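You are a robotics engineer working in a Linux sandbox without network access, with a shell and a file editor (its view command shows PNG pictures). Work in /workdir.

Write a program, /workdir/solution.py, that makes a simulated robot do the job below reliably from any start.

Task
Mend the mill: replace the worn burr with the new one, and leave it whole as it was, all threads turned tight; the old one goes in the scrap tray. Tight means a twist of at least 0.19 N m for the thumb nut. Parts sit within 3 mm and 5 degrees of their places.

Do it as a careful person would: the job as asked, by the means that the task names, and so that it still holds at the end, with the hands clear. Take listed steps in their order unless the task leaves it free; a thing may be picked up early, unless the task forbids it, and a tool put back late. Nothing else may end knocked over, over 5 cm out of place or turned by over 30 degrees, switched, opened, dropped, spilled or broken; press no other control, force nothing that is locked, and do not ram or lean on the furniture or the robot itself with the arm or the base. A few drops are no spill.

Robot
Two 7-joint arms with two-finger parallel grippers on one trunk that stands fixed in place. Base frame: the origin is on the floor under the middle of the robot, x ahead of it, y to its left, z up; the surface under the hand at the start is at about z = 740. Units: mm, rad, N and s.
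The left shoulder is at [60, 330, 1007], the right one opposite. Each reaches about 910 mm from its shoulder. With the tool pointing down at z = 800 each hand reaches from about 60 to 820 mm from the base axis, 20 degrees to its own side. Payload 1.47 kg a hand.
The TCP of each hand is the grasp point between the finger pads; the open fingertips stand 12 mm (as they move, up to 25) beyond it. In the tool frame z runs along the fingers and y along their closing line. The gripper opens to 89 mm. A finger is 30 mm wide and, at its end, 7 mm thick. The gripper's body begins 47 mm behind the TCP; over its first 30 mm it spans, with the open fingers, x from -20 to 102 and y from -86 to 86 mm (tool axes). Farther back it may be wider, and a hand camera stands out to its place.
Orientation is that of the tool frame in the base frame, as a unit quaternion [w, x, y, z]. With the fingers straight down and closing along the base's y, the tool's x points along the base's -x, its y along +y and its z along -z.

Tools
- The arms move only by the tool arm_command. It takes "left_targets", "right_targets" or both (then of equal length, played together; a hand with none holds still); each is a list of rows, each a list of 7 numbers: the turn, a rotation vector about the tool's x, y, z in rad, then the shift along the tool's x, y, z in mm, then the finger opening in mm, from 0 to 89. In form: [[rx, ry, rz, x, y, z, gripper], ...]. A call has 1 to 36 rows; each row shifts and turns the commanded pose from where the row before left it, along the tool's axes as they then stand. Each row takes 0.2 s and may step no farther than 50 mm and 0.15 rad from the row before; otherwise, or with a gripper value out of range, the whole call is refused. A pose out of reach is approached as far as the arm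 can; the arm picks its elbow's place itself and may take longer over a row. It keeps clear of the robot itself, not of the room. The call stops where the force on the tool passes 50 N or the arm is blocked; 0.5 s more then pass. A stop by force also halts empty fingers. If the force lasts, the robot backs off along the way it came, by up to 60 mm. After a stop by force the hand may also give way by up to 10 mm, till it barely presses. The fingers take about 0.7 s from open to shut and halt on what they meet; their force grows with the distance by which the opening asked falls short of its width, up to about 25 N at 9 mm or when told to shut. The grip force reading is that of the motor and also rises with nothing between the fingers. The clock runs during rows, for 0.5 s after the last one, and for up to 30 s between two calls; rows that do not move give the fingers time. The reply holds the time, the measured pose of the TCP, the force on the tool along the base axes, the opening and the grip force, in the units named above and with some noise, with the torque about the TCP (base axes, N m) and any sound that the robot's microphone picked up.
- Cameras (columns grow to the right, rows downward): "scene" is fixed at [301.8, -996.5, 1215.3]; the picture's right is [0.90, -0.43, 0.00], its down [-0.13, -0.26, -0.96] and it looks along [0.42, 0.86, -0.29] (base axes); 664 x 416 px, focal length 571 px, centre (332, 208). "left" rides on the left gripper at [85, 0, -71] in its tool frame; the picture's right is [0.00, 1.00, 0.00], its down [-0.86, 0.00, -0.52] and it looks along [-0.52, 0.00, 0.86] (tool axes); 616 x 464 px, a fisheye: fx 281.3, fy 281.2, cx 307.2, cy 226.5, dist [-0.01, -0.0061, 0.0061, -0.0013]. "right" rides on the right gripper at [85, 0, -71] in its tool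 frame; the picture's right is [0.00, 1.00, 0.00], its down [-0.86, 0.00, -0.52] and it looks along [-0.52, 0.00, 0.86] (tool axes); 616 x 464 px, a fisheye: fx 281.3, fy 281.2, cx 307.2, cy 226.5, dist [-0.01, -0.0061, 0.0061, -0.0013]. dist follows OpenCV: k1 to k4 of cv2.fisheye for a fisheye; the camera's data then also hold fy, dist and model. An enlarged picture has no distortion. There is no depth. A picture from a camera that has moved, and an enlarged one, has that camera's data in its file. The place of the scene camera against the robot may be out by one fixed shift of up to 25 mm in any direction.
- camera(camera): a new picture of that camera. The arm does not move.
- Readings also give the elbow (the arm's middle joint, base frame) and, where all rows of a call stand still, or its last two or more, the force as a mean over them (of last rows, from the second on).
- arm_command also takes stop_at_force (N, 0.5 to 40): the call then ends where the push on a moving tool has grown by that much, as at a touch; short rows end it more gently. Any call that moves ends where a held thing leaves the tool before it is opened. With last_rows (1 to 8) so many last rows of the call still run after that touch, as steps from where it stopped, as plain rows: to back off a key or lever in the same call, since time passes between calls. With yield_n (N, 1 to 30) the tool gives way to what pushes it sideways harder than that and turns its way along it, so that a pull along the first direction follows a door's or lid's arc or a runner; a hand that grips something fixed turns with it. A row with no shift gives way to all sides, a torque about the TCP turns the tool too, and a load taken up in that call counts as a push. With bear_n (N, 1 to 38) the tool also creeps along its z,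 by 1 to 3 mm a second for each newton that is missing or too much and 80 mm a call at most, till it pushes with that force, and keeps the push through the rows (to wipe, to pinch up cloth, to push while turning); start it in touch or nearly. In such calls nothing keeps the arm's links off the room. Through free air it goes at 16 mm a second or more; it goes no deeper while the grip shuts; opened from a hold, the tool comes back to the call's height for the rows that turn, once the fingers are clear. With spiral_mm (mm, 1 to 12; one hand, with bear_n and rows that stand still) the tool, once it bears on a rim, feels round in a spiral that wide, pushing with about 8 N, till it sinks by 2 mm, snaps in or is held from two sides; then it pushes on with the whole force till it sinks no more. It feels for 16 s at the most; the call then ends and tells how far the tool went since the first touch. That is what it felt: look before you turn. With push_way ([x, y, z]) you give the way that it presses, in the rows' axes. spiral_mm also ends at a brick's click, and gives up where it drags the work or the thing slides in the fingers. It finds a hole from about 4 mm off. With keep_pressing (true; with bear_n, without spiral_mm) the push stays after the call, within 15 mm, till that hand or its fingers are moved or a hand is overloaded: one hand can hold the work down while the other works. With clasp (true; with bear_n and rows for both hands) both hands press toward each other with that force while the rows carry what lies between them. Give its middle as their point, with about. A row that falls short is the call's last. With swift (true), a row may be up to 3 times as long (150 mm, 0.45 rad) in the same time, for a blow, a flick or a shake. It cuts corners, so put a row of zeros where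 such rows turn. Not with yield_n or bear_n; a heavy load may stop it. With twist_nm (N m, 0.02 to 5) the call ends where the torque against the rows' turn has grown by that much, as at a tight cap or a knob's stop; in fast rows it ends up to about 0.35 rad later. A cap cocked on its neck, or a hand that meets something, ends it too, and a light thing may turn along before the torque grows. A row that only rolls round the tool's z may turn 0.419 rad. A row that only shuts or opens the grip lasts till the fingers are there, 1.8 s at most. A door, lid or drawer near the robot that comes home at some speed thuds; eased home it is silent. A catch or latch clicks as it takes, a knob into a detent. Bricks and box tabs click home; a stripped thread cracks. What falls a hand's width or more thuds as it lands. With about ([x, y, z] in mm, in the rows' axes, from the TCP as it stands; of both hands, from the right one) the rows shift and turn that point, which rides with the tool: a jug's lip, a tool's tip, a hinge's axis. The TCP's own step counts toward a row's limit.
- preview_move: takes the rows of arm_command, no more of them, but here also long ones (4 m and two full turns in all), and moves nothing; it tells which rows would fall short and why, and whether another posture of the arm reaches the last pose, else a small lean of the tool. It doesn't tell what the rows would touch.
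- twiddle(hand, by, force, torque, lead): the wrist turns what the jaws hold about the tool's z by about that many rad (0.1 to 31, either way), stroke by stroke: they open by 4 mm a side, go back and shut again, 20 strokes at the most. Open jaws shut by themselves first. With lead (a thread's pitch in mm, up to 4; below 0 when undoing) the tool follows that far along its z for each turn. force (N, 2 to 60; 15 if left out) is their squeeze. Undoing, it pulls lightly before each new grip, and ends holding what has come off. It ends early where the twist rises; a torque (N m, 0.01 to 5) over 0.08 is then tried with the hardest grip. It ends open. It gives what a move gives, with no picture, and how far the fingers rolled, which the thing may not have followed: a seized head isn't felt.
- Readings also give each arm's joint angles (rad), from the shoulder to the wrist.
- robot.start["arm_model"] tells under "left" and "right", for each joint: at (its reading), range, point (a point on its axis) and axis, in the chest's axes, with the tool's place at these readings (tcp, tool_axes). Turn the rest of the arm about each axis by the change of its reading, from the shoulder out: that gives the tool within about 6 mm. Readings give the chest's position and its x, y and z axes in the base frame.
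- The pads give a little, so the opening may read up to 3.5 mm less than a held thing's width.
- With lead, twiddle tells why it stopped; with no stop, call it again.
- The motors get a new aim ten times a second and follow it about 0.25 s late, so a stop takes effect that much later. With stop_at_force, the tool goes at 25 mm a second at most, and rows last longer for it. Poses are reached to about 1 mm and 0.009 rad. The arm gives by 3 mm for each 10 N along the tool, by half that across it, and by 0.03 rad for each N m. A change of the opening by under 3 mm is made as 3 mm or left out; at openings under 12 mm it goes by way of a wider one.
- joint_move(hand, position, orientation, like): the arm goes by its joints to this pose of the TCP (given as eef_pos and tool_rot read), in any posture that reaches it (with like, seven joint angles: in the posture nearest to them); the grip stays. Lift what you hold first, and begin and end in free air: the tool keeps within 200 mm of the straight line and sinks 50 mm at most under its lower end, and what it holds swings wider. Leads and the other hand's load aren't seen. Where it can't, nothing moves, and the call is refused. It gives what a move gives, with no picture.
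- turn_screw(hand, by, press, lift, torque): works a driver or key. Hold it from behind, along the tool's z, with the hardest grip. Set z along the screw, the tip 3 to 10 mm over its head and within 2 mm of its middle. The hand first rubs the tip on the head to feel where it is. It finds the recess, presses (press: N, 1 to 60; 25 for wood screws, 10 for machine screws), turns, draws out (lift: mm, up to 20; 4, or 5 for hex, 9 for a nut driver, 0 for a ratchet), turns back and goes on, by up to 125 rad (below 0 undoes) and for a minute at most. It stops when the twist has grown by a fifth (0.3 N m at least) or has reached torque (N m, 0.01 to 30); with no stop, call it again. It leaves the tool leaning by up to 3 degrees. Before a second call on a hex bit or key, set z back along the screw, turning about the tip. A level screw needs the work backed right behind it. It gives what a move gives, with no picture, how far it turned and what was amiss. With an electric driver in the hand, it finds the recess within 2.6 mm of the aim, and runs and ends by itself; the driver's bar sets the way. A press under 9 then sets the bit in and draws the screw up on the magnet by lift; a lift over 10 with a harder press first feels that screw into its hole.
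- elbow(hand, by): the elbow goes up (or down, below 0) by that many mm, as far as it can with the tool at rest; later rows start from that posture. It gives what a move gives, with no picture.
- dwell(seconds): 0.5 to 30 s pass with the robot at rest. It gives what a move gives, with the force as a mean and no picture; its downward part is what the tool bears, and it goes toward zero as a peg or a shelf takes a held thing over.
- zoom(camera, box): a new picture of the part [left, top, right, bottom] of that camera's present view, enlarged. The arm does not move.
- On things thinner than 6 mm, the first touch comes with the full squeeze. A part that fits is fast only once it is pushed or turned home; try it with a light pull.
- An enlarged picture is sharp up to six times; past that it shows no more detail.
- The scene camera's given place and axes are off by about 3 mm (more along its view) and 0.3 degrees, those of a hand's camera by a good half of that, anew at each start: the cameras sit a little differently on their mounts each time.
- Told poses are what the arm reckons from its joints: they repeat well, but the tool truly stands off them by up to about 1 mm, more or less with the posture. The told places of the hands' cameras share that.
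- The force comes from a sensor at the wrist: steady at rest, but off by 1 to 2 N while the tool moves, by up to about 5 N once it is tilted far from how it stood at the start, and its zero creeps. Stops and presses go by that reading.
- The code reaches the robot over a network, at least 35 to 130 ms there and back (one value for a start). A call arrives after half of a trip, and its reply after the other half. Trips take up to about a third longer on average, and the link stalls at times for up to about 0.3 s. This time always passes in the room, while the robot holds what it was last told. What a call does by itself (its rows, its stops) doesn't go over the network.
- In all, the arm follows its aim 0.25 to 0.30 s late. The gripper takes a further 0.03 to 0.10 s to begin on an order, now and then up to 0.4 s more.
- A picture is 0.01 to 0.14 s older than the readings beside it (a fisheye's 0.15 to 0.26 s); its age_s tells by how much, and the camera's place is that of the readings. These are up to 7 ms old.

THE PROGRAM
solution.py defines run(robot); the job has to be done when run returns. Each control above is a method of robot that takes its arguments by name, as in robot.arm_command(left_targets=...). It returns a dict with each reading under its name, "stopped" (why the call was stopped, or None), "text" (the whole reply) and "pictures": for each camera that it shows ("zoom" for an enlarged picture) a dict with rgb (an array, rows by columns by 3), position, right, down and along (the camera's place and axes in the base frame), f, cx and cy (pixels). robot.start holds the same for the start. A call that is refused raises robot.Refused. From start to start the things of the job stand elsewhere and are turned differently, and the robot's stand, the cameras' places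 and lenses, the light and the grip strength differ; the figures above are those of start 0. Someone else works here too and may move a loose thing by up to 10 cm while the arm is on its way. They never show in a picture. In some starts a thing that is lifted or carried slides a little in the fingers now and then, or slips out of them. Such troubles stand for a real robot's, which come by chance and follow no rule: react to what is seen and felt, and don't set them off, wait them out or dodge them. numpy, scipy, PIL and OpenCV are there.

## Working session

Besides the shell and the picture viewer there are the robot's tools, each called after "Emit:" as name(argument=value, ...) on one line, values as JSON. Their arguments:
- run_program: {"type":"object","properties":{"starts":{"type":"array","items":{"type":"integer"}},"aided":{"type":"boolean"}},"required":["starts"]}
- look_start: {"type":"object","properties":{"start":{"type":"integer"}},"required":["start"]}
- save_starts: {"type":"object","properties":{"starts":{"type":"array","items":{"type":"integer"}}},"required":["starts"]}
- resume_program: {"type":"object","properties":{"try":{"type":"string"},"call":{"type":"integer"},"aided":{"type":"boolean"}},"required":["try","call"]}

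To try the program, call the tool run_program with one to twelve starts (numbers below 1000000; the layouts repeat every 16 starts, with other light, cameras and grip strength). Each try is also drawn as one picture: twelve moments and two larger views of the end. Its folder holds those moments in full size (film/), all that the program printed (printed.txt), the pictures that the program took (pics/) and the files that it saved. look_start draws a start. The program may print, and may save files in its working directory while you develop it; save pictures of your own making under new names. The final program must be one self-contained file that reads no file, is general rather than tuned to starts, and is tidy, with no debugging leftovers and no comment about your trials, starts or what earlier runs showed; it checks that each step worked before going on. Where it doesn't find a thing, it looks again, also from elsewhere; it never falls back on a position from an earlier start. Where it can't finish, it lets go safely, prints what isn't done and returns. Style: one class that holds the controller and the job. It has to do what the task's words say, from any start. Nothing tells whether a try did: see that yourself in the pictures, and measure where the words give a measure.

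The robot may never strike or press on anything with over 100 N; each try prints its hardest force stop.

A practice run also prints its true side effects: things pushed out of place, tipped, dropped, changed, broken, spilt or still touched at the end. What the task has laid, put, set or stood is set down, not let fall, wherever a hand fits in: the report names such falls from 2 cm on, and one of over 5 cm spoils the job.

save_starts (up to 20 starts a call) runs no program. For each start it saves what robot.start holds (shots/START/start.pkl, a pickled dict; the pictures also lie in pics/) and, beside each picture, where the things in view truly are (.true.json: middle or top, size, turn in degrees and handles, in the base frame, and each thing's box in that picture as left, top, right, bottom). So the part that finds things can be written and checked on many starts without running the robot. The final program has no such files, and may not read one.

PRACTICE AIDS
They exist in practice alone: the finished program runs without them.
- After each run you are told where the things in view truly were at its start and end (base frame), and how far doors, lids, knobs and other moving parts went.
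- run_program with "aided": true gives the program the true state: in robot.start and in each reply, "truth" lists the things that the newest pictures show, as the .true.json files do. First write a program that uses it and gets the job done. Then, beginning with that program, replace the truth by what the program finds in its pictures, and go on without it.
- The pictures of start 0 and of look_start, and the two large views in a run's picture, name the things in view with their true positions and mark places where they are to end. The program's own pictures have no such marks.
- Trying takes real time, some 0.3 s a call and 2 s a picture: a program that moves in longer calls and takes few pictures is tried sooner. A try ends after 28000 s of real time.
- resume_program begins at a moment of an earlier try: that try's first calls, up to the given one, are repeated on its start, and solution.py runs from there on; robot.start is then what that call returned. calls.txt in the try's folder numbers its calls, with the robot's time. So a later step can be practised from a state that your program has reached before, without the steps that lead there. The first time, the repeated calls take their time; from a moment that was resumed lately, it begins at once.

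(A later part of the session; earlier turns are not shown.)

```bash
cd /workdir; cat dev/a1.py; ls runs; ls runs/012_start1 | head -80
```

```text
SH={'right':np.array([60,-330,1007.]),'left':np.array([60,330,1007.])}
class A(B):
    def __init__(s,robot):
        B.__init__(s,robot); s.T={}; s.held=None; s.k=0; s.note()
        st=robot.start; s.mount={}
        for h in SH:
            p,R=s.pose(h); c=st['pictures'][h]
            s.mount[h]=(dict((k,v) for k,v in c.items() if k!='rgb'),R.T@(c['position']-p),[R.T@c[k] for k in('right','down','along')])
    def note(s):
        for t in s.last.get('truth',[]):
            o=s.T.get(t['name']); c=t.get('centre',t.get('top'))
            if o and (s.held is None or s.held[1]!=t['name']) and np.linalg.norm(np.array(c)-o.get('centre',o.get('top')))>8: print('MOVED',s.last['clock'],t['name'],o.get('centre',o.get('top')),'->',c,t['yaw'],t.get('tilt'),'seen',o['t'])
            s.T[t['name']]=dict(t,t=s.last['clock'])
        if 'heard' in s.last['text']: print('HEARD',s.last['clock'],[l for l in s.last['text'].split('\n') if 'heard' in l])
        if s.held:
            h,n,ref=s.held; t=s.T[n]; p,R=s.pose(h)
            rel=R.T@(np.array(t['centre'])-p)
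            if ref is not None and (np.linalg.norm(rel-ref[0])>2.2 or abs(t['tilt']-ref[1])>2): print('SLID',s.last['clock'],n,np.round(ref[0],1),np.round(rel,1),'tilt',t['tilt'],'yaw',t['yaw'],t['centre'],'open',s.last[h+'_opening'],s.last[h+'_grasp_force'],'tcp',p,s.last['stopped']); ref=None
            if ref is None: s.held=(h,n,(rel,t['tilt']))
    def call(s,name,**k):
        B.call(s,name,**k); s.note()
        if s.last['stopped'] and 'its limit' in s.last['stopped']: s.log('HARD'); raise Lost('hard')
        if s.last['stopped'] and 'left the tool' in s.last['stopped']: s.log('LEFT'); s.check(s.held[0],True)
        return s.last
    def cam(s,h):
        p,R=s.pose(h); c,t,ax=s.mount[h]
        return dict(c,position=p+R@t,right=R@ax[0],down=R@ax[1],along=R@ax[2])
    def keep(s,h,tag,pic):
        s.k+=1
        pickle.dump(dict(pic,rgb=cv2.imencode('.jpg',pic['rgb'],[1,97])[1],tool=s.pose(h),opening=s.last[h+'_opening'],truth=dict(s.T),hand=h),open('%02d_%s.pkl'%(s.k,tag),'wb'))
    def look(s,h,tag,P=None,mm=None):
        s.hold(h,s.grip[h],1) if False else None
        s.call('dwell',seconds=0.5)
        if P is None: d=s.r.camera(camera=h); s.keep(h,tag,d['pictures'][h]); return
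        c=s.cam(h); u,v=project(c,P); half=max(52,c['f']*mm/np.linalg.norm(P-c['position']))
        d=s.r.zoom(camera=h,box=[int(max(0,u-half)),int(max(0,v-half)),int(min(616,u+half)),int(min(464,v+half))]); s.keep(h,tag,d['pictures']['zoom'])
    def foot(s,n):
        t=s.T[n]; c=np.array(t['centre'],float); c[2]=t['foot_top_z'][0]
        if n=='mill crank': a=np.radians(t['yaw']); c[:2]-=43*np.array([np.cos(a),np.sin(a)])
        return c
    def yawto(s,h,yaw,p=None,g=None):
        p0,R0=s.cmd[h]; n=int(np.ceil(abs(yaw-s.yaw[h])/1.5)); y0=s.yaw[h]
        for i in range(n): s.move(h,p0 if p is None else p0+(p-p0)*(i+1)/n,down(y0+(yaw-y0)*(i+1)/n),g,astep=0.149)
        if n==0: s.move(h,p0 if p is None else p,down(yaw),g)
        s.yaw[h]=yaw
    def roll(s,h,a,g,dz=0,**k):
        n=int(np.ceil(abs(a)/0.41)); rows=[[0,0,0,0,0,0,g]] if g!=s.grip[h] else []
        if dz: rows.append([0,0,0,0,0,dz,g])
        s.grip[h]=g
        s.call('arm_command',**{h+'_targets':rows+[[0,0,a/n,0,0,0,g]]*n},**k)
        p,R=s.cmd[h]
        if s.last['stopped']:
            Rm=s.pose(h)[1]; y=np.arctan2(-Rm[1,0],-Rm[0,0]); c=s.yaw[h]-a/2; s.yaw[h]=c+(y-c+np.pi)%(2*np.pi)-np.pi
            s.cmd[h]=(p+R[:,2]*dz,down(s.yaw[h]))
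        else: s.cmd[h]=(p+R[:,2]*dz,R@Rot.from_rotvec([0,0,a]).as_matrix()); s.yaw[h]-=a
    def grab(s,h,n):
        s.hold(h,0,1); s.held=(h,n,None); s.note(); s.log('grab '+n,h)
    def check(s,h,sure=False):
        if sure or s.last[h+'_opening']<4:
            n=s.held[1]; s.held=None; s.call('dwell',seconds=2); print('LOST',n,s.T[n]); s.look(h,'lost'); raise Lost(n)
    def park(s,h,n,P,gh,g,z=740,off=np.zeros(3)):
        s.move(h,[P[0],P[1],s.cmd[h][0][2]]+off); s.check(h)
        s.move(h,[P[0],P[1],z+gh+12]+off); s.check(h)
        s.move(h,[P[0],P[1],z+gh-5]+off,step=3,stop_at_force=3); s.check(h); s.held=None
        s.hold(h,g,1); s.log('parked '+n,h); tr(s,n)
class Lost(Exception): pass
GH={'thumb nut':27,'mill crank':26.5,'worn burr':60,'new burr':60}
def run(robot):
    s=A(robot); s.yaw={'left':0,'right':0}; h='right'
    try: job(s)
    except Lost as e: print('END lost',e)
def job(s):
    h='right'; M=s.foot('thumb nut')*[1,1,0]; up=lambda z:np.array([0,0,z],float)
    def jm(h,p,yaw):
        q=Rot.from_matrix(down(yaw)).as_quat(); d=np.array(p)-SH[h]; az=np.arctan2(d[1],d[0]); sd=1 if h=='left' else -1
        s.call('joint_move',hand=h,position=list(map(float,p)),orientation=[q[3],q[0],q[1],q[2]],like=[float(-sd*az),0.3,0,1.5,0,1.2,float(sd*(yaw-az)-np.pi)]); s.yaw[h]=yaw; s.log('jm',h)
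    LH=[540,430,1040]; RH=[540,-400,1020]
    jm('left',LH,np.pi/2); s.look('left','overL')
    jm(h,[600,M[1]+60,1080],-np.pi/2); s.look(h,'over')
    s.move(h,M+up(1030)); s.look(h,'cal',M+up(860),95)
    s.move(h,M+up(950)); s.roll(h,-0.6,89.); s.look(h,'cal',M+up(885),62)
    for y in (1,2): s.roll(h,1.8,89.); s.look(h,'cal',M+up(885),62)
    s.move(h,M+up(1030)); s.look(h,'cal',M+up(860),95)
    j=s.last['right_joint angles'][6]; s.roll(h,2.0-j,40.)
    s.move(h,M+up(924),down(s.yaw[h])); s.log('nut')
    for i in range(14):
        s.roll(h,-4.0,0.,dz=-0.45)
        if i>=9:
            p=s.cmd[h][0]; s.move(h,p+up(8),step=1.2,stop_at_force=9); s.log('pull'); tr(s,'nut')
            if not s.last['stopped']: break
            s.move(h,p)
        s.roll(h,4.0,36.,dz=-0.2)
    s.held=(h,'thumb nut',None); s.note()
    s.move(h,M+up(945)); s.check(h)
    spots=[]
    def spot(r):
        obs=[(M,85)]+[(s.foot('new burr'),30),(np.array(s.T['scrap']['top']),90)]+spots
        G=np.array([[x,y,0] for x in range(400,620,10) for y in range(-450,120,10)],float)
        cl=np.min([np.linalg.norm((G-o)[:,:2],axis=1)-ro for o,ro in obs],0)-r
        P=G[np.argmin(np.linalg.norm(G-M,axis=1)+10*np.maximum(0,75-cl))]; spots.append((P,r)); return P
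    s.yawto(h,-np.pi/2); s.look(h,'nut_in',s.pose(h)[0]-up(20),35)
    s.park(h,'thumb nut',spot(15),27,45)
    s.move(h,s.cmd[h][0]*[1,1,0]+up(955)); s.yawto(h,-np.pi/2,M+up(955)); s.look(h,'crank_on',M+up(890),70)
    s.move(h,M+up(909.5)); s.grab(h,'mill crank'); s.move(h,M+up(945),step=8); s.check(h)
    s.park(h,'mill crank',spot(55)+[0,43,0],26.5,45)
    s.move(h,s.cmd[h][0]*[1,1,0]+up(960))
    def pinch(F,yaw):
        H=down(yaw,0,np.radians(38))
        if H[1,2]<0: H=down(yaw,0,-np.radians(38))
        z=H[:,2]; u=z*[1,1,0]/np.linalg.norm(z[:2]); return F-u*44+up(58)-z*3,H
    def take_hopper(F,tag):
        p,H=pinch(F,HY); z=H[:,2]
        s.yawto(h,HY,(p-z*55)*[1,1,0]+up(max(970,s.cmd[h][0][2])),26.)
        s.move(h,p-z*55,H); s.look(h,tag,F+up(45),75); s.log('hop pre')
        s.move(h,p,H,step=12); s.grab(h,'brass hopper'); return p-F
    HY=np.radians(-170)
    off=take_hopper(M+up(809),'hop_on')
    s.move(h,M+off+up(830),step=5); s.move(h,M+off+up(922),step=25); s.check(h); s.look(h,'hop_in',M+up(960),75)
    s.park(h,'brass hopper',spot(60),off[2],26,off=off*[1,1,0])
    s.move(h,s.cmd[h][0]-s.cmd[h][1][:,2]*55); s.move(h,s.cmd[h][0]*[1,1,0]+up(970),down(HY))
    s.yawto(h,-np.pi/2,M+up(960),45.); s.look(h,'worn_on',M+up(850),70)
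    s.move(h,M+up(875)); s.move(h,M+up(865),step=3,stop_at_force=5); s.log('worn'); s.grab(h,'worn burr')
    s.move(h,M+up(980),step=15); s.check(h); s.look(h,'worn_in',s.pose(h)[0]-up(35),45)
    W=np.array([470,min(M[1]+170,150),0.]); G=[W+[dx,dy,0] for dx in(-40,0,40,80) for dy in(-40,0,40)]
    W=max(G,key=lambda g:min(np.linalg.norm((g-o)[:2])-r for o,r in spots+[(M,85),(np.array(s.T['scrap']['top']),90)])-5*max(0,np.linalg.norm((g-SH[h])[:2])-670))
    s.park(h,'worn burr',W,60,50)
    s.move(h,W+up(980)); s.move(h,RH)
    def pick(h,n,yaw=-np.pi/2):
        for t in range(3):
            F=s.foot(n); s.yawto(h,yaw,F*[1,1,0]+up(980),55.); s.look(h,n.split()[0]+'_high',F+up(15),110)
            F=s.foot(n); s.move(h,F+up(GH[n]+50)); s.look(h,n.split()[0]+'_low',F+up(GH[n]-35),70 if 'crank' in n else 40)
            if np.linalg.norm(F-s.foot(n))>3: continue
            s.move(h,F+up(GH[n]),step=25)
            if np.linalg.norm(F-s.foot(n))>3: s.move(h,F+up(GH[n]+50)); continue
            s.grab(h,n); return
    pick('left','worn burr',np.pi/2); s.move('left',s.cmd['left'][0]+up(70)); s.check('left')
    T=np.array(s.T['scrap']['top']); s.move('left',T*[1,1,0]+up(870)); s.look('left','tray'); s.check('left')
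    s.park('left','worn burr',np.array(s.T['scrap']['top']),60,50,z=744); s.move('left',s.cmd['left'][0]+up(120)); s.look('left','tray_done'); s.move('left',LH)
    def fit(n,seat,gh,off=np.zeros(3),g=45):
        s.move(h,s.cmd[h][0]*[1,1,0]+up(920+gh)); s.check(h)
        s.move(h,M+off+up(920+gh)); s.check(h)
        s.look(h,n.split()[0]+'_fit',M+up(925),75 if 'hopper' in n else 55)
        s.move(h,M+off+up(seat+gh-4)+(M-s.foot(n))*[1,1,0]*(np.linalg.norm((M-s.foot(n))[:2])>1.9),step=5,stop_at_force=6); s.log('fit '+n); tr(s,n); s.check(h)
        if s.foot(n)[2]>seat+2:
            s.call('arm_command',right_targets=[[0,0,0,0,0,0,0]]*3,bear_n=8,spiral_mm=3); extra(s); s.cmd[h]=s.pose(h); s.log('spiral'); tr(s,n)
            s.move(h,s.cmd[h][0]*[1,1,0]+up(seat+gh-4),step=5,stop_at_force=6); s.log('fit '+n); tr(s,n)
        s.held=None
        if g: s.hold(h,g,1)
    if np.linalg.norm((s.foot('new burr')-SH[h])[:2])>700: print('far burr'); return
    pick(h,'new burr'); fit('new burr',805,60); s.move(h,M+up(970)); s.look(h,'new_on',M+up(850),70)
    off=take_hopper(s.foot('brass hopper'),'hop_low'); fit('brass hopper',809,off[2],off*[1,1,0],26)
    s.move(h,s.cmd[h][0]-s.cmd[h][1][:,2]*55); s.move(h,s.cmd[h][0]*[1,1,0]+up(970),down(HY))
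    pick(h,'mill crank',np.radians(s.T['mill crank']['yaw'])); s.move(h,s.cmd[h][0]*[1,1,0]+up(946)); s.yawto(h,-np.pi/2); fit('mill crank',883,26.5); s.move(h,M+up(970)); s.look(h,'crank_done',M+up(890),70)
    pick(h,'thumb nut'); fit('thumb nut',903,27,g=0)
    for i in range(14):
        j=s.last['right_joint angles'][6]; s.roll(h,2.0-j,0.,dz=0.45,twist_nm=0.15); s.log('on'); tr(s,'nut')
        if s.last['stopped']: break
        s.roll(h,-4.0,36.,dz=0.2)
    s.hold(h,36,1); j=s.last['right_joint angles'][6]; s.roll(h,0.01-j,36.); s.hold(h,0,1)
    L=[]
    for i in range(14):
        s.call('arm_command',right_targets=[[0,0,0.04,0,0,0,0]]*2+[[0]*7]*2); L.append((s.last['right_wrist_torque'][2],s.last['right_opening'],int(s.T['thumb nut']['yaw']),int(s.T['mill crank']['yaw'])))
    print('TIGHT',s.last['right_grasp_force'],L)
    s.hold(h,45,1); s.cmd[h]=s.pose(h); s.move(h,M+up(970)); s.look(h,'done',M+up(890),70); print('END done')
002_start0
003_start0
004_start0
005_start0
006_start0
007_start0
008_start0
009_start0
010_start0
011_start0
011_start3
012_start1
012_start3
012_start4
012_start5
012_start6
012_start7
01_overL.pkl
02_over.pkl
03_cal.pkl
04_cal.pkl
05_cal.pkl
06_cal.pkl
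07_cal.pkl
08_nut_in.pkl
09_crank_on.pkl
10_hop_on.pkl
11_hop_in.pkl
12_worn_on.pkl
13_worn_in.pkl
14_worn_high.pkl
15_worn_low.pkl
16_tray.pkl
17_tray_done.pkl
18_new_high.pkl
19_new_low.pkl
20_new_fit.pkl
21_new_on.pkl
22_hop_low.pkl
23_brass_fit.pkl
24_mill_high.pkl
25_mill_low.pkl
26_mill_fit.pkl
27_crank_done.pkl
28_thumb_high.pkl
29_thumb_low.pkl
30_thumb_fit.pkl
31_done.pkl
calls.txt
film
film.png
pics
printed.txt
solution.py
```

```bash
cd /workdir; cat dev/mont.py; cat > dev/ds.py <<'E'
import sys,glob,pickle,cv2,numpy as np
def L(f):
    p=pickle.load(open(f,'rb'))
    if p['rgb'].ndim<3: p['rgb']=cv2.imdecode(p['rgb'],1)
    return p
def sheet(ims,out,cols=4,w=400,labels=None):
    T=[]
    for i,im in enumerate(ims):
        h=int(im.shape[0]*w/im.shape[1]); t=np.zeros((w,w,3),np.uint8); r=cv2.resize(im,(w,h),interpolation=cv2.INTER_AREA)[:w]; t[:r.shape[0]]=r
        if labels: cv2.putText(t,labels[i],(3,14),0,0.45,(255,255,0),1)
        T.append(t)
    while len(T)%cols: T.append(np.zeros((w,w,3),np.uint8))
    cv2.imwrite(out,np.vstack([np.hstack(T[i:i+cols]) for i in range(0,len(T),cols)])[...,::-1])
if __name__=='__main__':
    fs=sys.argv[4:]
    sheet([L(f)['rgb'] for f in fs],sys.argv[1],int(sys.argv[2]),int(sys.argv[3]),[f.split('/')[-2][4:]+' '+f.split('/')[-1][:-4] for f in fs])
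E
python dev/ds.py pics/s1.png 4 420 runs/012_start1/{01,02,03,04,05,06,07,08,09,10,11,12,13,14,15,16}_*.pkl; python dev/ds.py pics/s2.png 4 420 runs/012_start1/{17,18,19,20,21,22,23,24,25,26,27,28,29,30,31}_*.pkl
```

```text
import sys
from PIL import Image
out=sys.argv[1]; cols=int(sys.argv[2]); ims=[Image.open(f).convert('RGB') for f in sys.argv[3:]]
w=max(i.size[0] for i in ims); h=max(i.size[1] for i in ims)
M=Image.new('RGB',(w*cols,h*((len(ims)+cols-1)//cols)))
for i,im in enumerate(ims): M.paste(im,((i%cols)*w,(i//cols)*h))
M.save(out)
```

View /workdir/pics/s1.png

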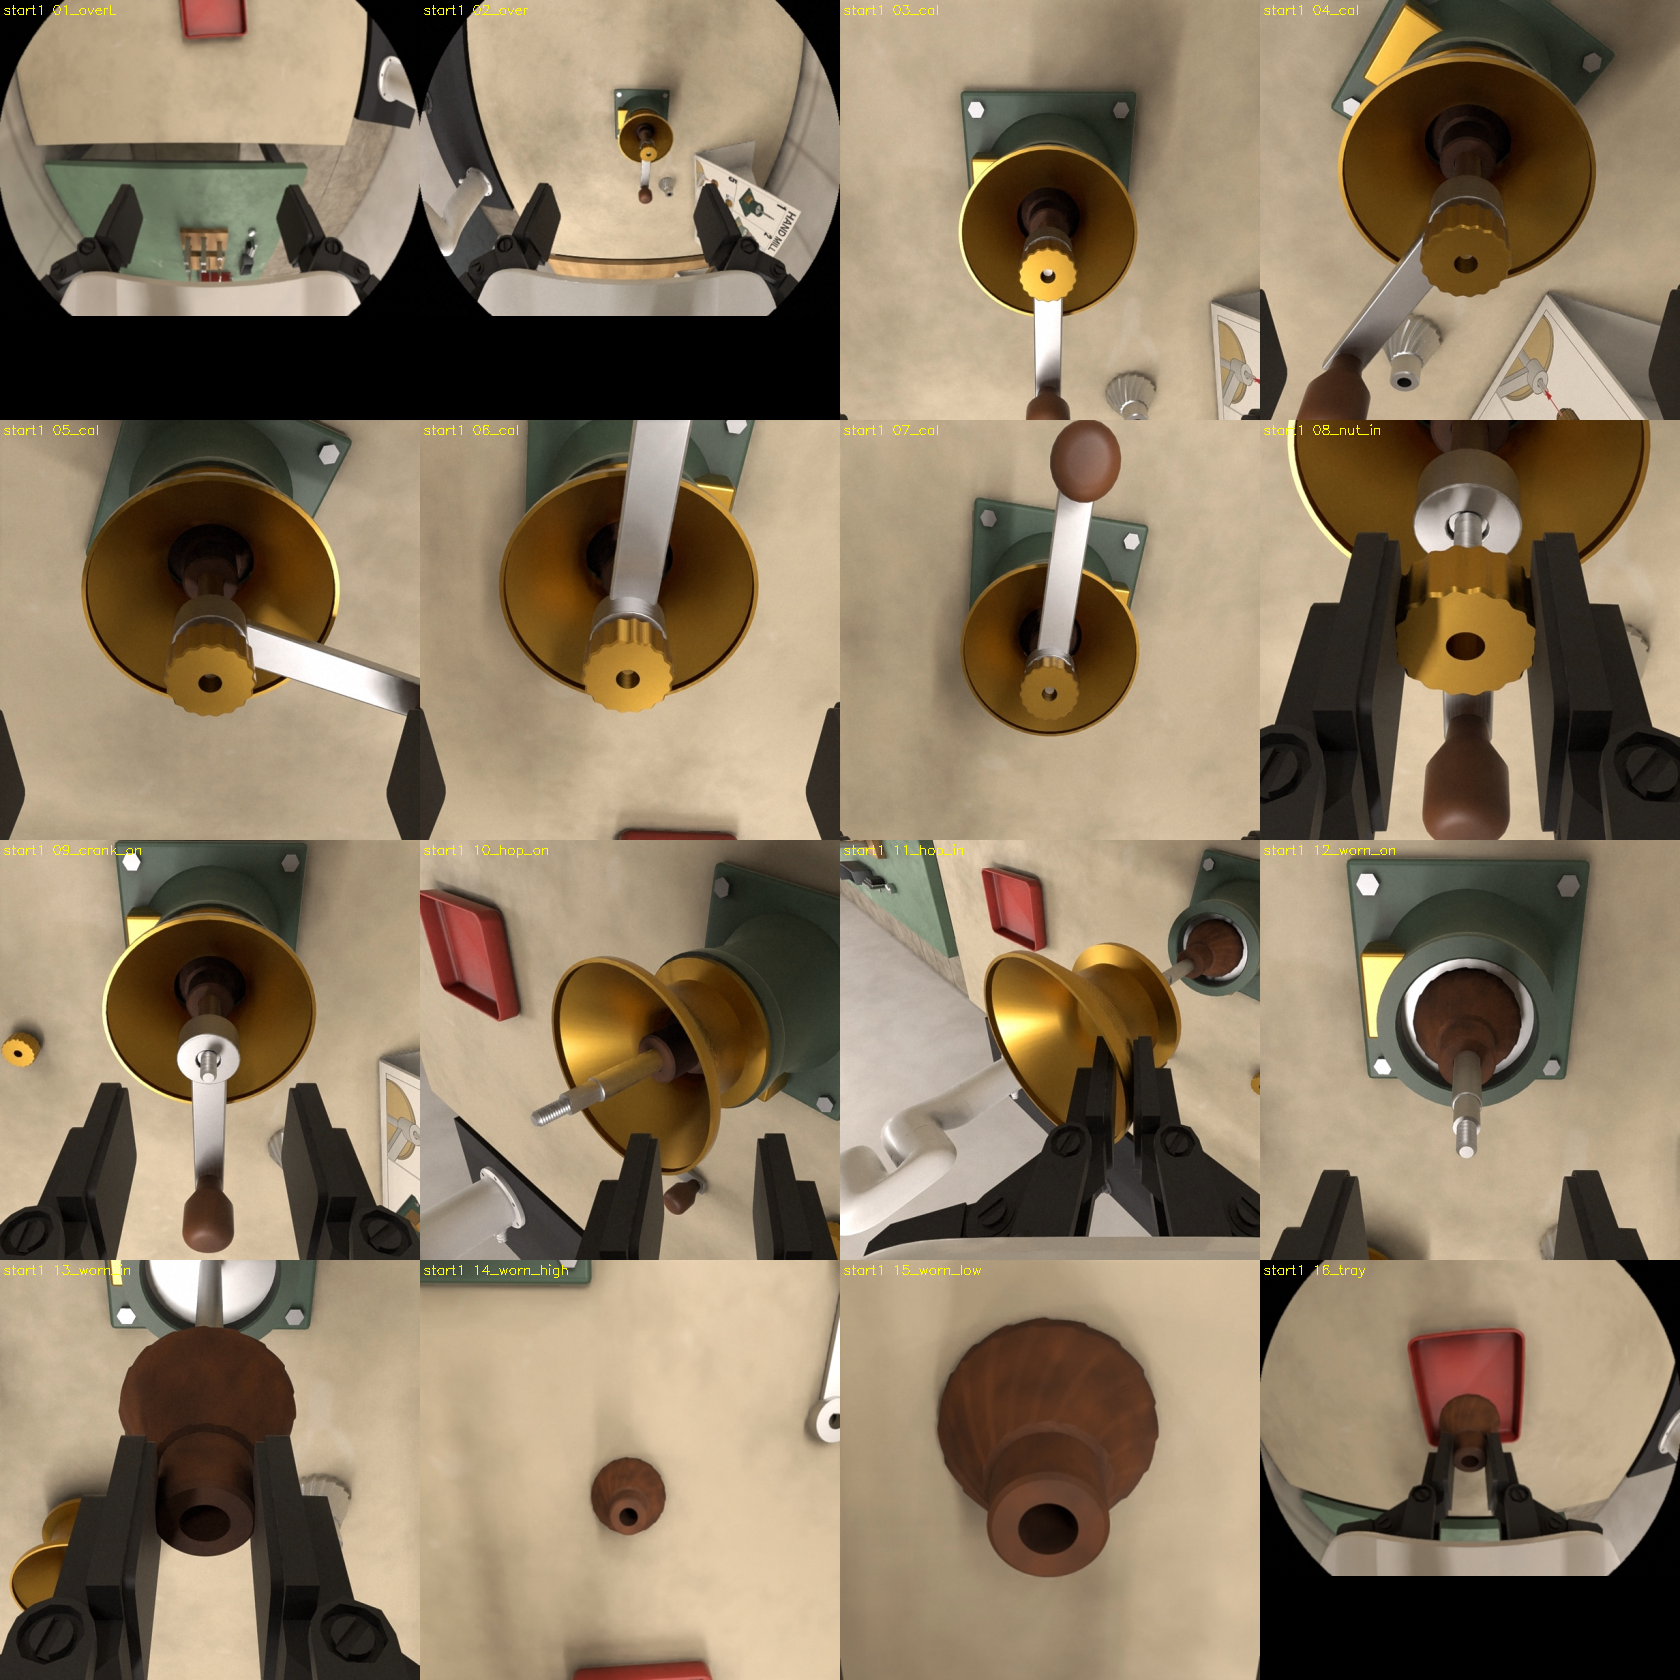

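View /workdir/pics/s2.png

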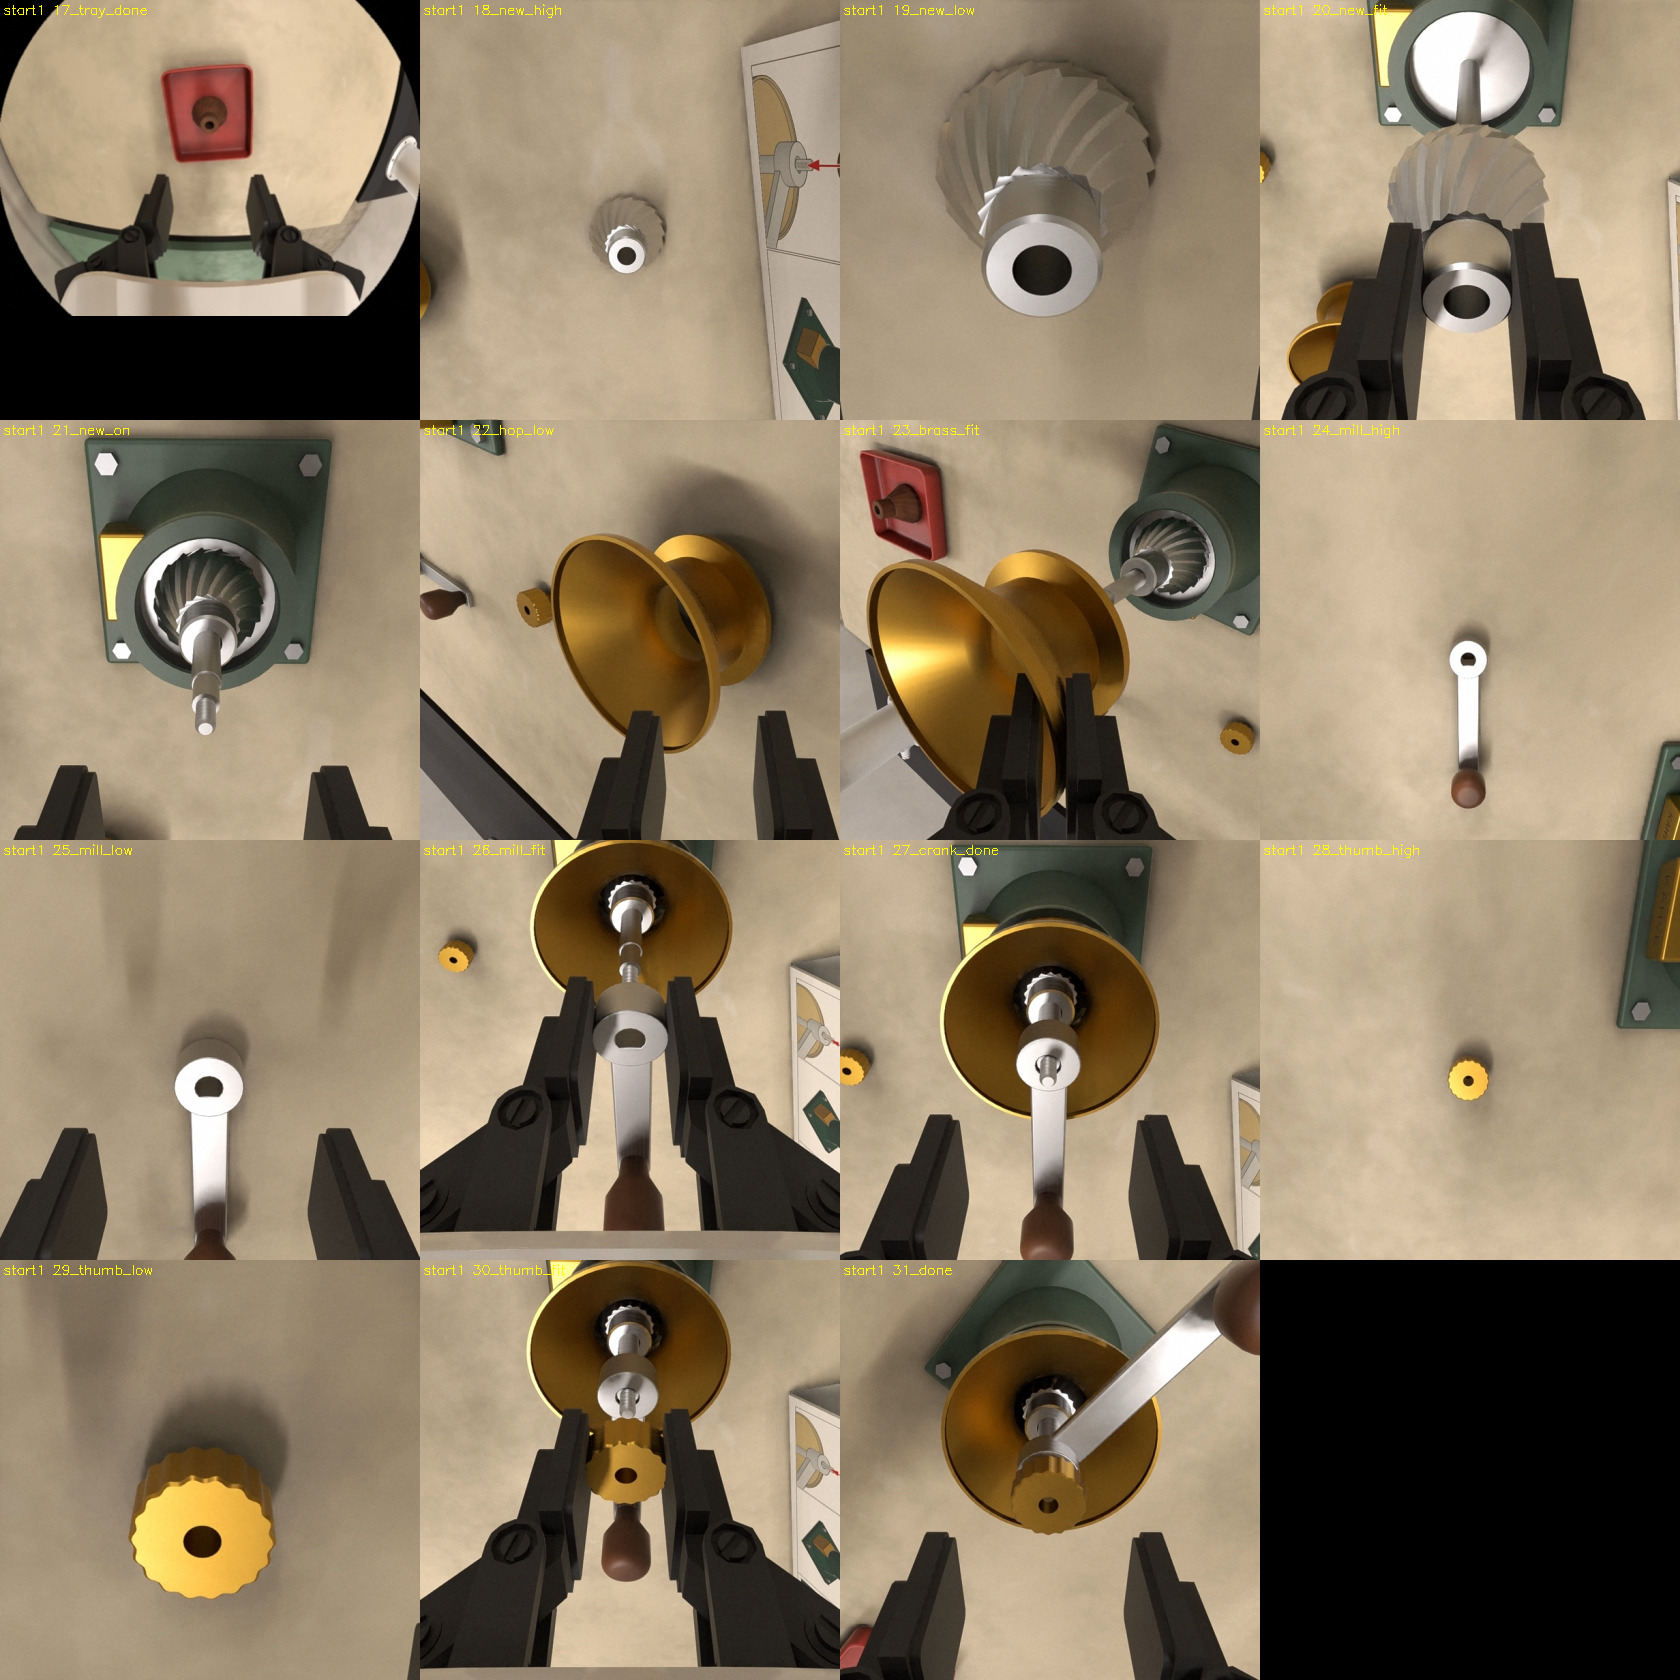

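```bash
cd /workdir; python - <<'E'
import sys; sys.path.insert(0,'dev')
from ds import *
p=L('runs/012_start1/20_new_fit.pkl')
for k,v in p.items():
    if k=='rgb': print(k,v.shape)
    elif k=='truth':
        for n,t in v.items(): print('   ',t)
    else: print(k,v)
import json
for i in range(16):
    T={}
    for f in glob.glob(f'shots/{i}/pics/*.true.json'):
        d=json.load(open(f)); d=d if isinstance(d,list) else d.get('things',d)
        for t in d: T[t['name']]=t
    g=lambda n:np.array(T[n].get('centre',T[n].get('top'))) if n in T else np.zeros(3)
    print(i,'mill',g('thumb nut'),'burr',g('new burr')[:2],'dist %.0f'%np.linalg.norm(g('new burr')[:2]-[60,-330]),'card',g('leaflet'),T.get('leaflet',{}).get('yaw'),T.get('leaflet',{}).get('size'),'tray',g('scrap')[:2])
E
grep -n "worn\|SLID\|LOST\|HARD" runs/012_start6/printed.txt | cut -c1-260 | tail -20; tail -12 runs/012_start6/calls.txt | cut -c1-250
```

```text
position [ 630.8  -24.4 1050.1]
right [ 1.      0.0022 -0.0012]
down [ 0.0024 -0.856   0.5171]
along [ 1.000e-04 -5.171e-01 -8.560e-01]
f 745.7
cx 313.4
cy 260.8
age_s 0.218
rgb (616, 616, 3)
tool (array([ 630.3, -109.9,  979. ]), array([[-1.41342403e-03,  9.99995006e-01, -2.82684806e-03],
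       [ 9.99999001e-01,  1.41342403e-03, -1.99777248e-06],
       [ 1.99777248e-06, -2.82684806e-03, -9.99996004e-01]]))
opening 20.8
    {'name': 'new burr', 'centre': [630.0, -110.0, 942.0], 'size': [48.0, 46.0, 46.0], 'yaw': 55.0, 'tilt': 0, 'foot_top_z': [919.0, 965.0], 't': 200.9}
    {'name': 'brass hopper', 'centre': [541.0, -341.0, 770.0], 'size': [92.0, 92.0, 60.0], 'yaw': -90.0, 'tilt': 0, 'foot_top_z': [740.0, 800.0], 't': 200.9}
    {'name': 'mill crank', 'centre': [431.0, -30.0, 759.0], 'size': [110.0, 24.0, 38.0], 'yaw': -90.0, 'tilt': 0, 'foot_top_z': [740.0, 778.0], 't': 200.9}
    {'name': 'thumb nut', 'centre': [480.0, -199.0, 748.0], 'size': [26.0, 26.0, 17.0], 'yaw': -22.0, 'tilt': 0, 'foot_top_z': [740.0, 757.0], 't': 200.9}
    {'name': 'worn burr', 'centre': [537.0, 254.0, 767.0], 'size': [48.0, 46.0, 46.0], 'yaw': -90.0, 'tilt': 0, 'foot_top_z': [744.0, 790.0], 't': 200.9}
    {'name': 'scrap', 'top': [536.0, 254.0, 744.0], 'size': [124.0, 104.0], 'yaw': -85.0, 't': 200.9}
    {'name': 'scrap tray', 'centre': [536.0, 254.0, 752.0], 'size': [130.0, 110.0, 25.0], 'yaw': -85.0, 'tilt': 0, 'foot_top_z': [740.0, 765.0], 't': 200.9}
    {'name': 'leaflet', 'centre': [911.0, -393.0, 873.0], 'size': [420.0, 193.0, 265.0], 'yaw': -77.0, 'tilt': 0, 'foot_top_z': [740.0, 1005.0], 't': 200.9}
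hand right
0 mill [ 680. -110.  905.] burr [ 655. -271.] dist 598 card [0. 0. 0.] None None tray [583. 268.]
1 mill [ 630. -110.  905.] burr [ 709. -311.] dist 649 card [0. 0. 0.] None None tray [536. 254.]
2 mill [630. -10. 905.] burr [736. -70.] dist 724 card [0. 0. 0.] None None tray [476. 398.]
3 mill [630. -60. 905.] burr [ 534. -170.] dist 500 card [0. 0. 0.] None None tray [622. 381.]
4 mill [630. -10. 905.] burr [ 667. -224.] dist 616 card [0. 0. 0.] None None tray [562. 375.]
5 mill [630. -60. 905.] burr [ 749. -268.] dist 692 card [0. 0. 0.] None None tray [596. 277.]
6 mill [630. -60. 905.] burr [ 443. -148.] dist 424 card [0. 0. 0.] None None tray [628. 373.]
7 mill [ 630. -110.  905.] burr [ 607. -302.] dist 548 card [0. 0. 0.] None None tray [619. 211.]
8 mill [630.  40. 905.] burr [591. -83.] dist 586 card [0. 0. 0.] None None tray [431. 402.]
9 mill [ 680. -160.  905.] burr [ 821. -169.] dist 778 card [0. 0. 0.] None None tray [522. 212.]
10 mill [630. -10. 905.] burr [ 582. -264.] dist 526 card [0. 0. 0.] None None tray [573. 317.]
11 mill [ 680. -110.  905.] burr [ 630. -239.] dist 577 card [0. 0. 0.] None None tray [603. 367.]
12 mill [ 630. -110.  905.] burr [ 662. -217.] dist 613 card [0. 0. 0.] None None tray [413. 194.]
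13 mill [ 680. -110.  905.] burr [ 627. -311.] dist 567 card [0. 0. 0.] None None tray [696. 260.]
14 mill [630.  40. 905.] burr [ 641. -121.] dist 617 card [0. 0. 0.] None None tray [485. 496.]
15 mill [630. -10. 905.] burr [ 615. -215.] dist 567 card [0. 0. 0.] None None tray [441. 332.]
10:SLID 116.3 mill crank [-44.4  -0.1  11.2] [-43.6  -0.5   7.7] tilt 0 yaw -90.0 [580.0, -270.0, 759.0] open 24.1 28.0 tcp [ 580.5 -226.4  766.5] stopped in row 6 (right hand): the force on the tool changed by as much as was asked; the commanded pose now lies
17:worn t 153.1 p [629.3 -60.3 864.9] yaw -89.8 z [-0.003 -0.    -1.   ] F [0.3, 0.0, 0.3] T [0.01, 0.04, 0.0] open 44.9 0.1 q [0.2, 0.7, 0.3, 1.4, -0.2, 1.1, -1.0] stop None
18:grab worn burr t 154.4 p [629.6 -60.8 864.6] yaw -89.8 z [-0.003 -0.    -1.   ] F [2.9, -0.3, 0.4] T [0.04, 0.1, 0.0] open 20.8 27.9 q [0.2, 0.7, 0.3, 1.4, -0.2, 1.1, -1.0] stop None
19:SLID 157.2 worn burr [ 0.8  0.5 36.6] [ 1.7  3.1 71.3] tilt 0 yaw -89.0 [630.0, -60.0, 828.0] open 10.6 27.8 tcp [631.4 -60.8 899.4] stopped in row 8 (right hand): the arm was blocked (hand on something outside); the commanded pose is now the measured one
20:SLID 159.6 worn burr [ 1.7  3.1 71.3] [ 2.6  0.3 71.5] tilt 0 yaw -89.0 [630.0, -60.0, 828.0] open 9.9 28.4 tcp [630.4 -59.9 899.5] stopped in row 3 (right hand): the force on the tool passed its limit at 58 N (the readings are from after the stop); the com
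21:HARD t 159.6 p [630.4 -59.9 899.5] yaw -92.4 z [-0.011 -0.038 -0.999] F [5.1, 1.1, 0.0] T [0.01, -0.15, 0.05] open 9.9 28.4 q [0.3, 0.7, 0.3, 1.3, -0.2, 1.2, -1.0] stop stopped in row 3 (right hand): the force on the tool passed its limit at 58 N (the readi
79 143.9 s arm_command
80 145.5 s arm_command
81 148.4 s arm_command
82 149.5 s dwell
83 149.6 s zoom
84 151.7 s arm_command
85 153.1 s arm_command
86 154.4 s arm_command
87 157.2 s arm_command
88 158.3 s dwell
89 158.4 s zoom
90 159.6 s arm_command
```

```bash
cd /workdir; python - <<'E'
import sys; sys.path.insert(0,'dev')
from ds import *
R='runs/012_start1/'
ims=[L(R+f+'.pkl')['rgb'] for f in ['04_cal','08_nut_in','20_new_fit','23_brass_fit','26_mill_fit','19_new_low']]
sheet(ims,'pics/s1.png',3,616)
ims=[L(glob.glob(f'runs/{r}/*_{t}.pkl')[0])['rgb'] for t in ['new_low','new_fit','worn_in','mill_fit','thumb_fit'] for r in ['011_start0','011_start3','012_start3','012_start7'] ]
sheet(ims,'pics/s2.png',4,420)
E
```

```text
Traceback (most recent call last):
  File "<stdin>", line 6, in <module>
IndexError: list index out of range
```

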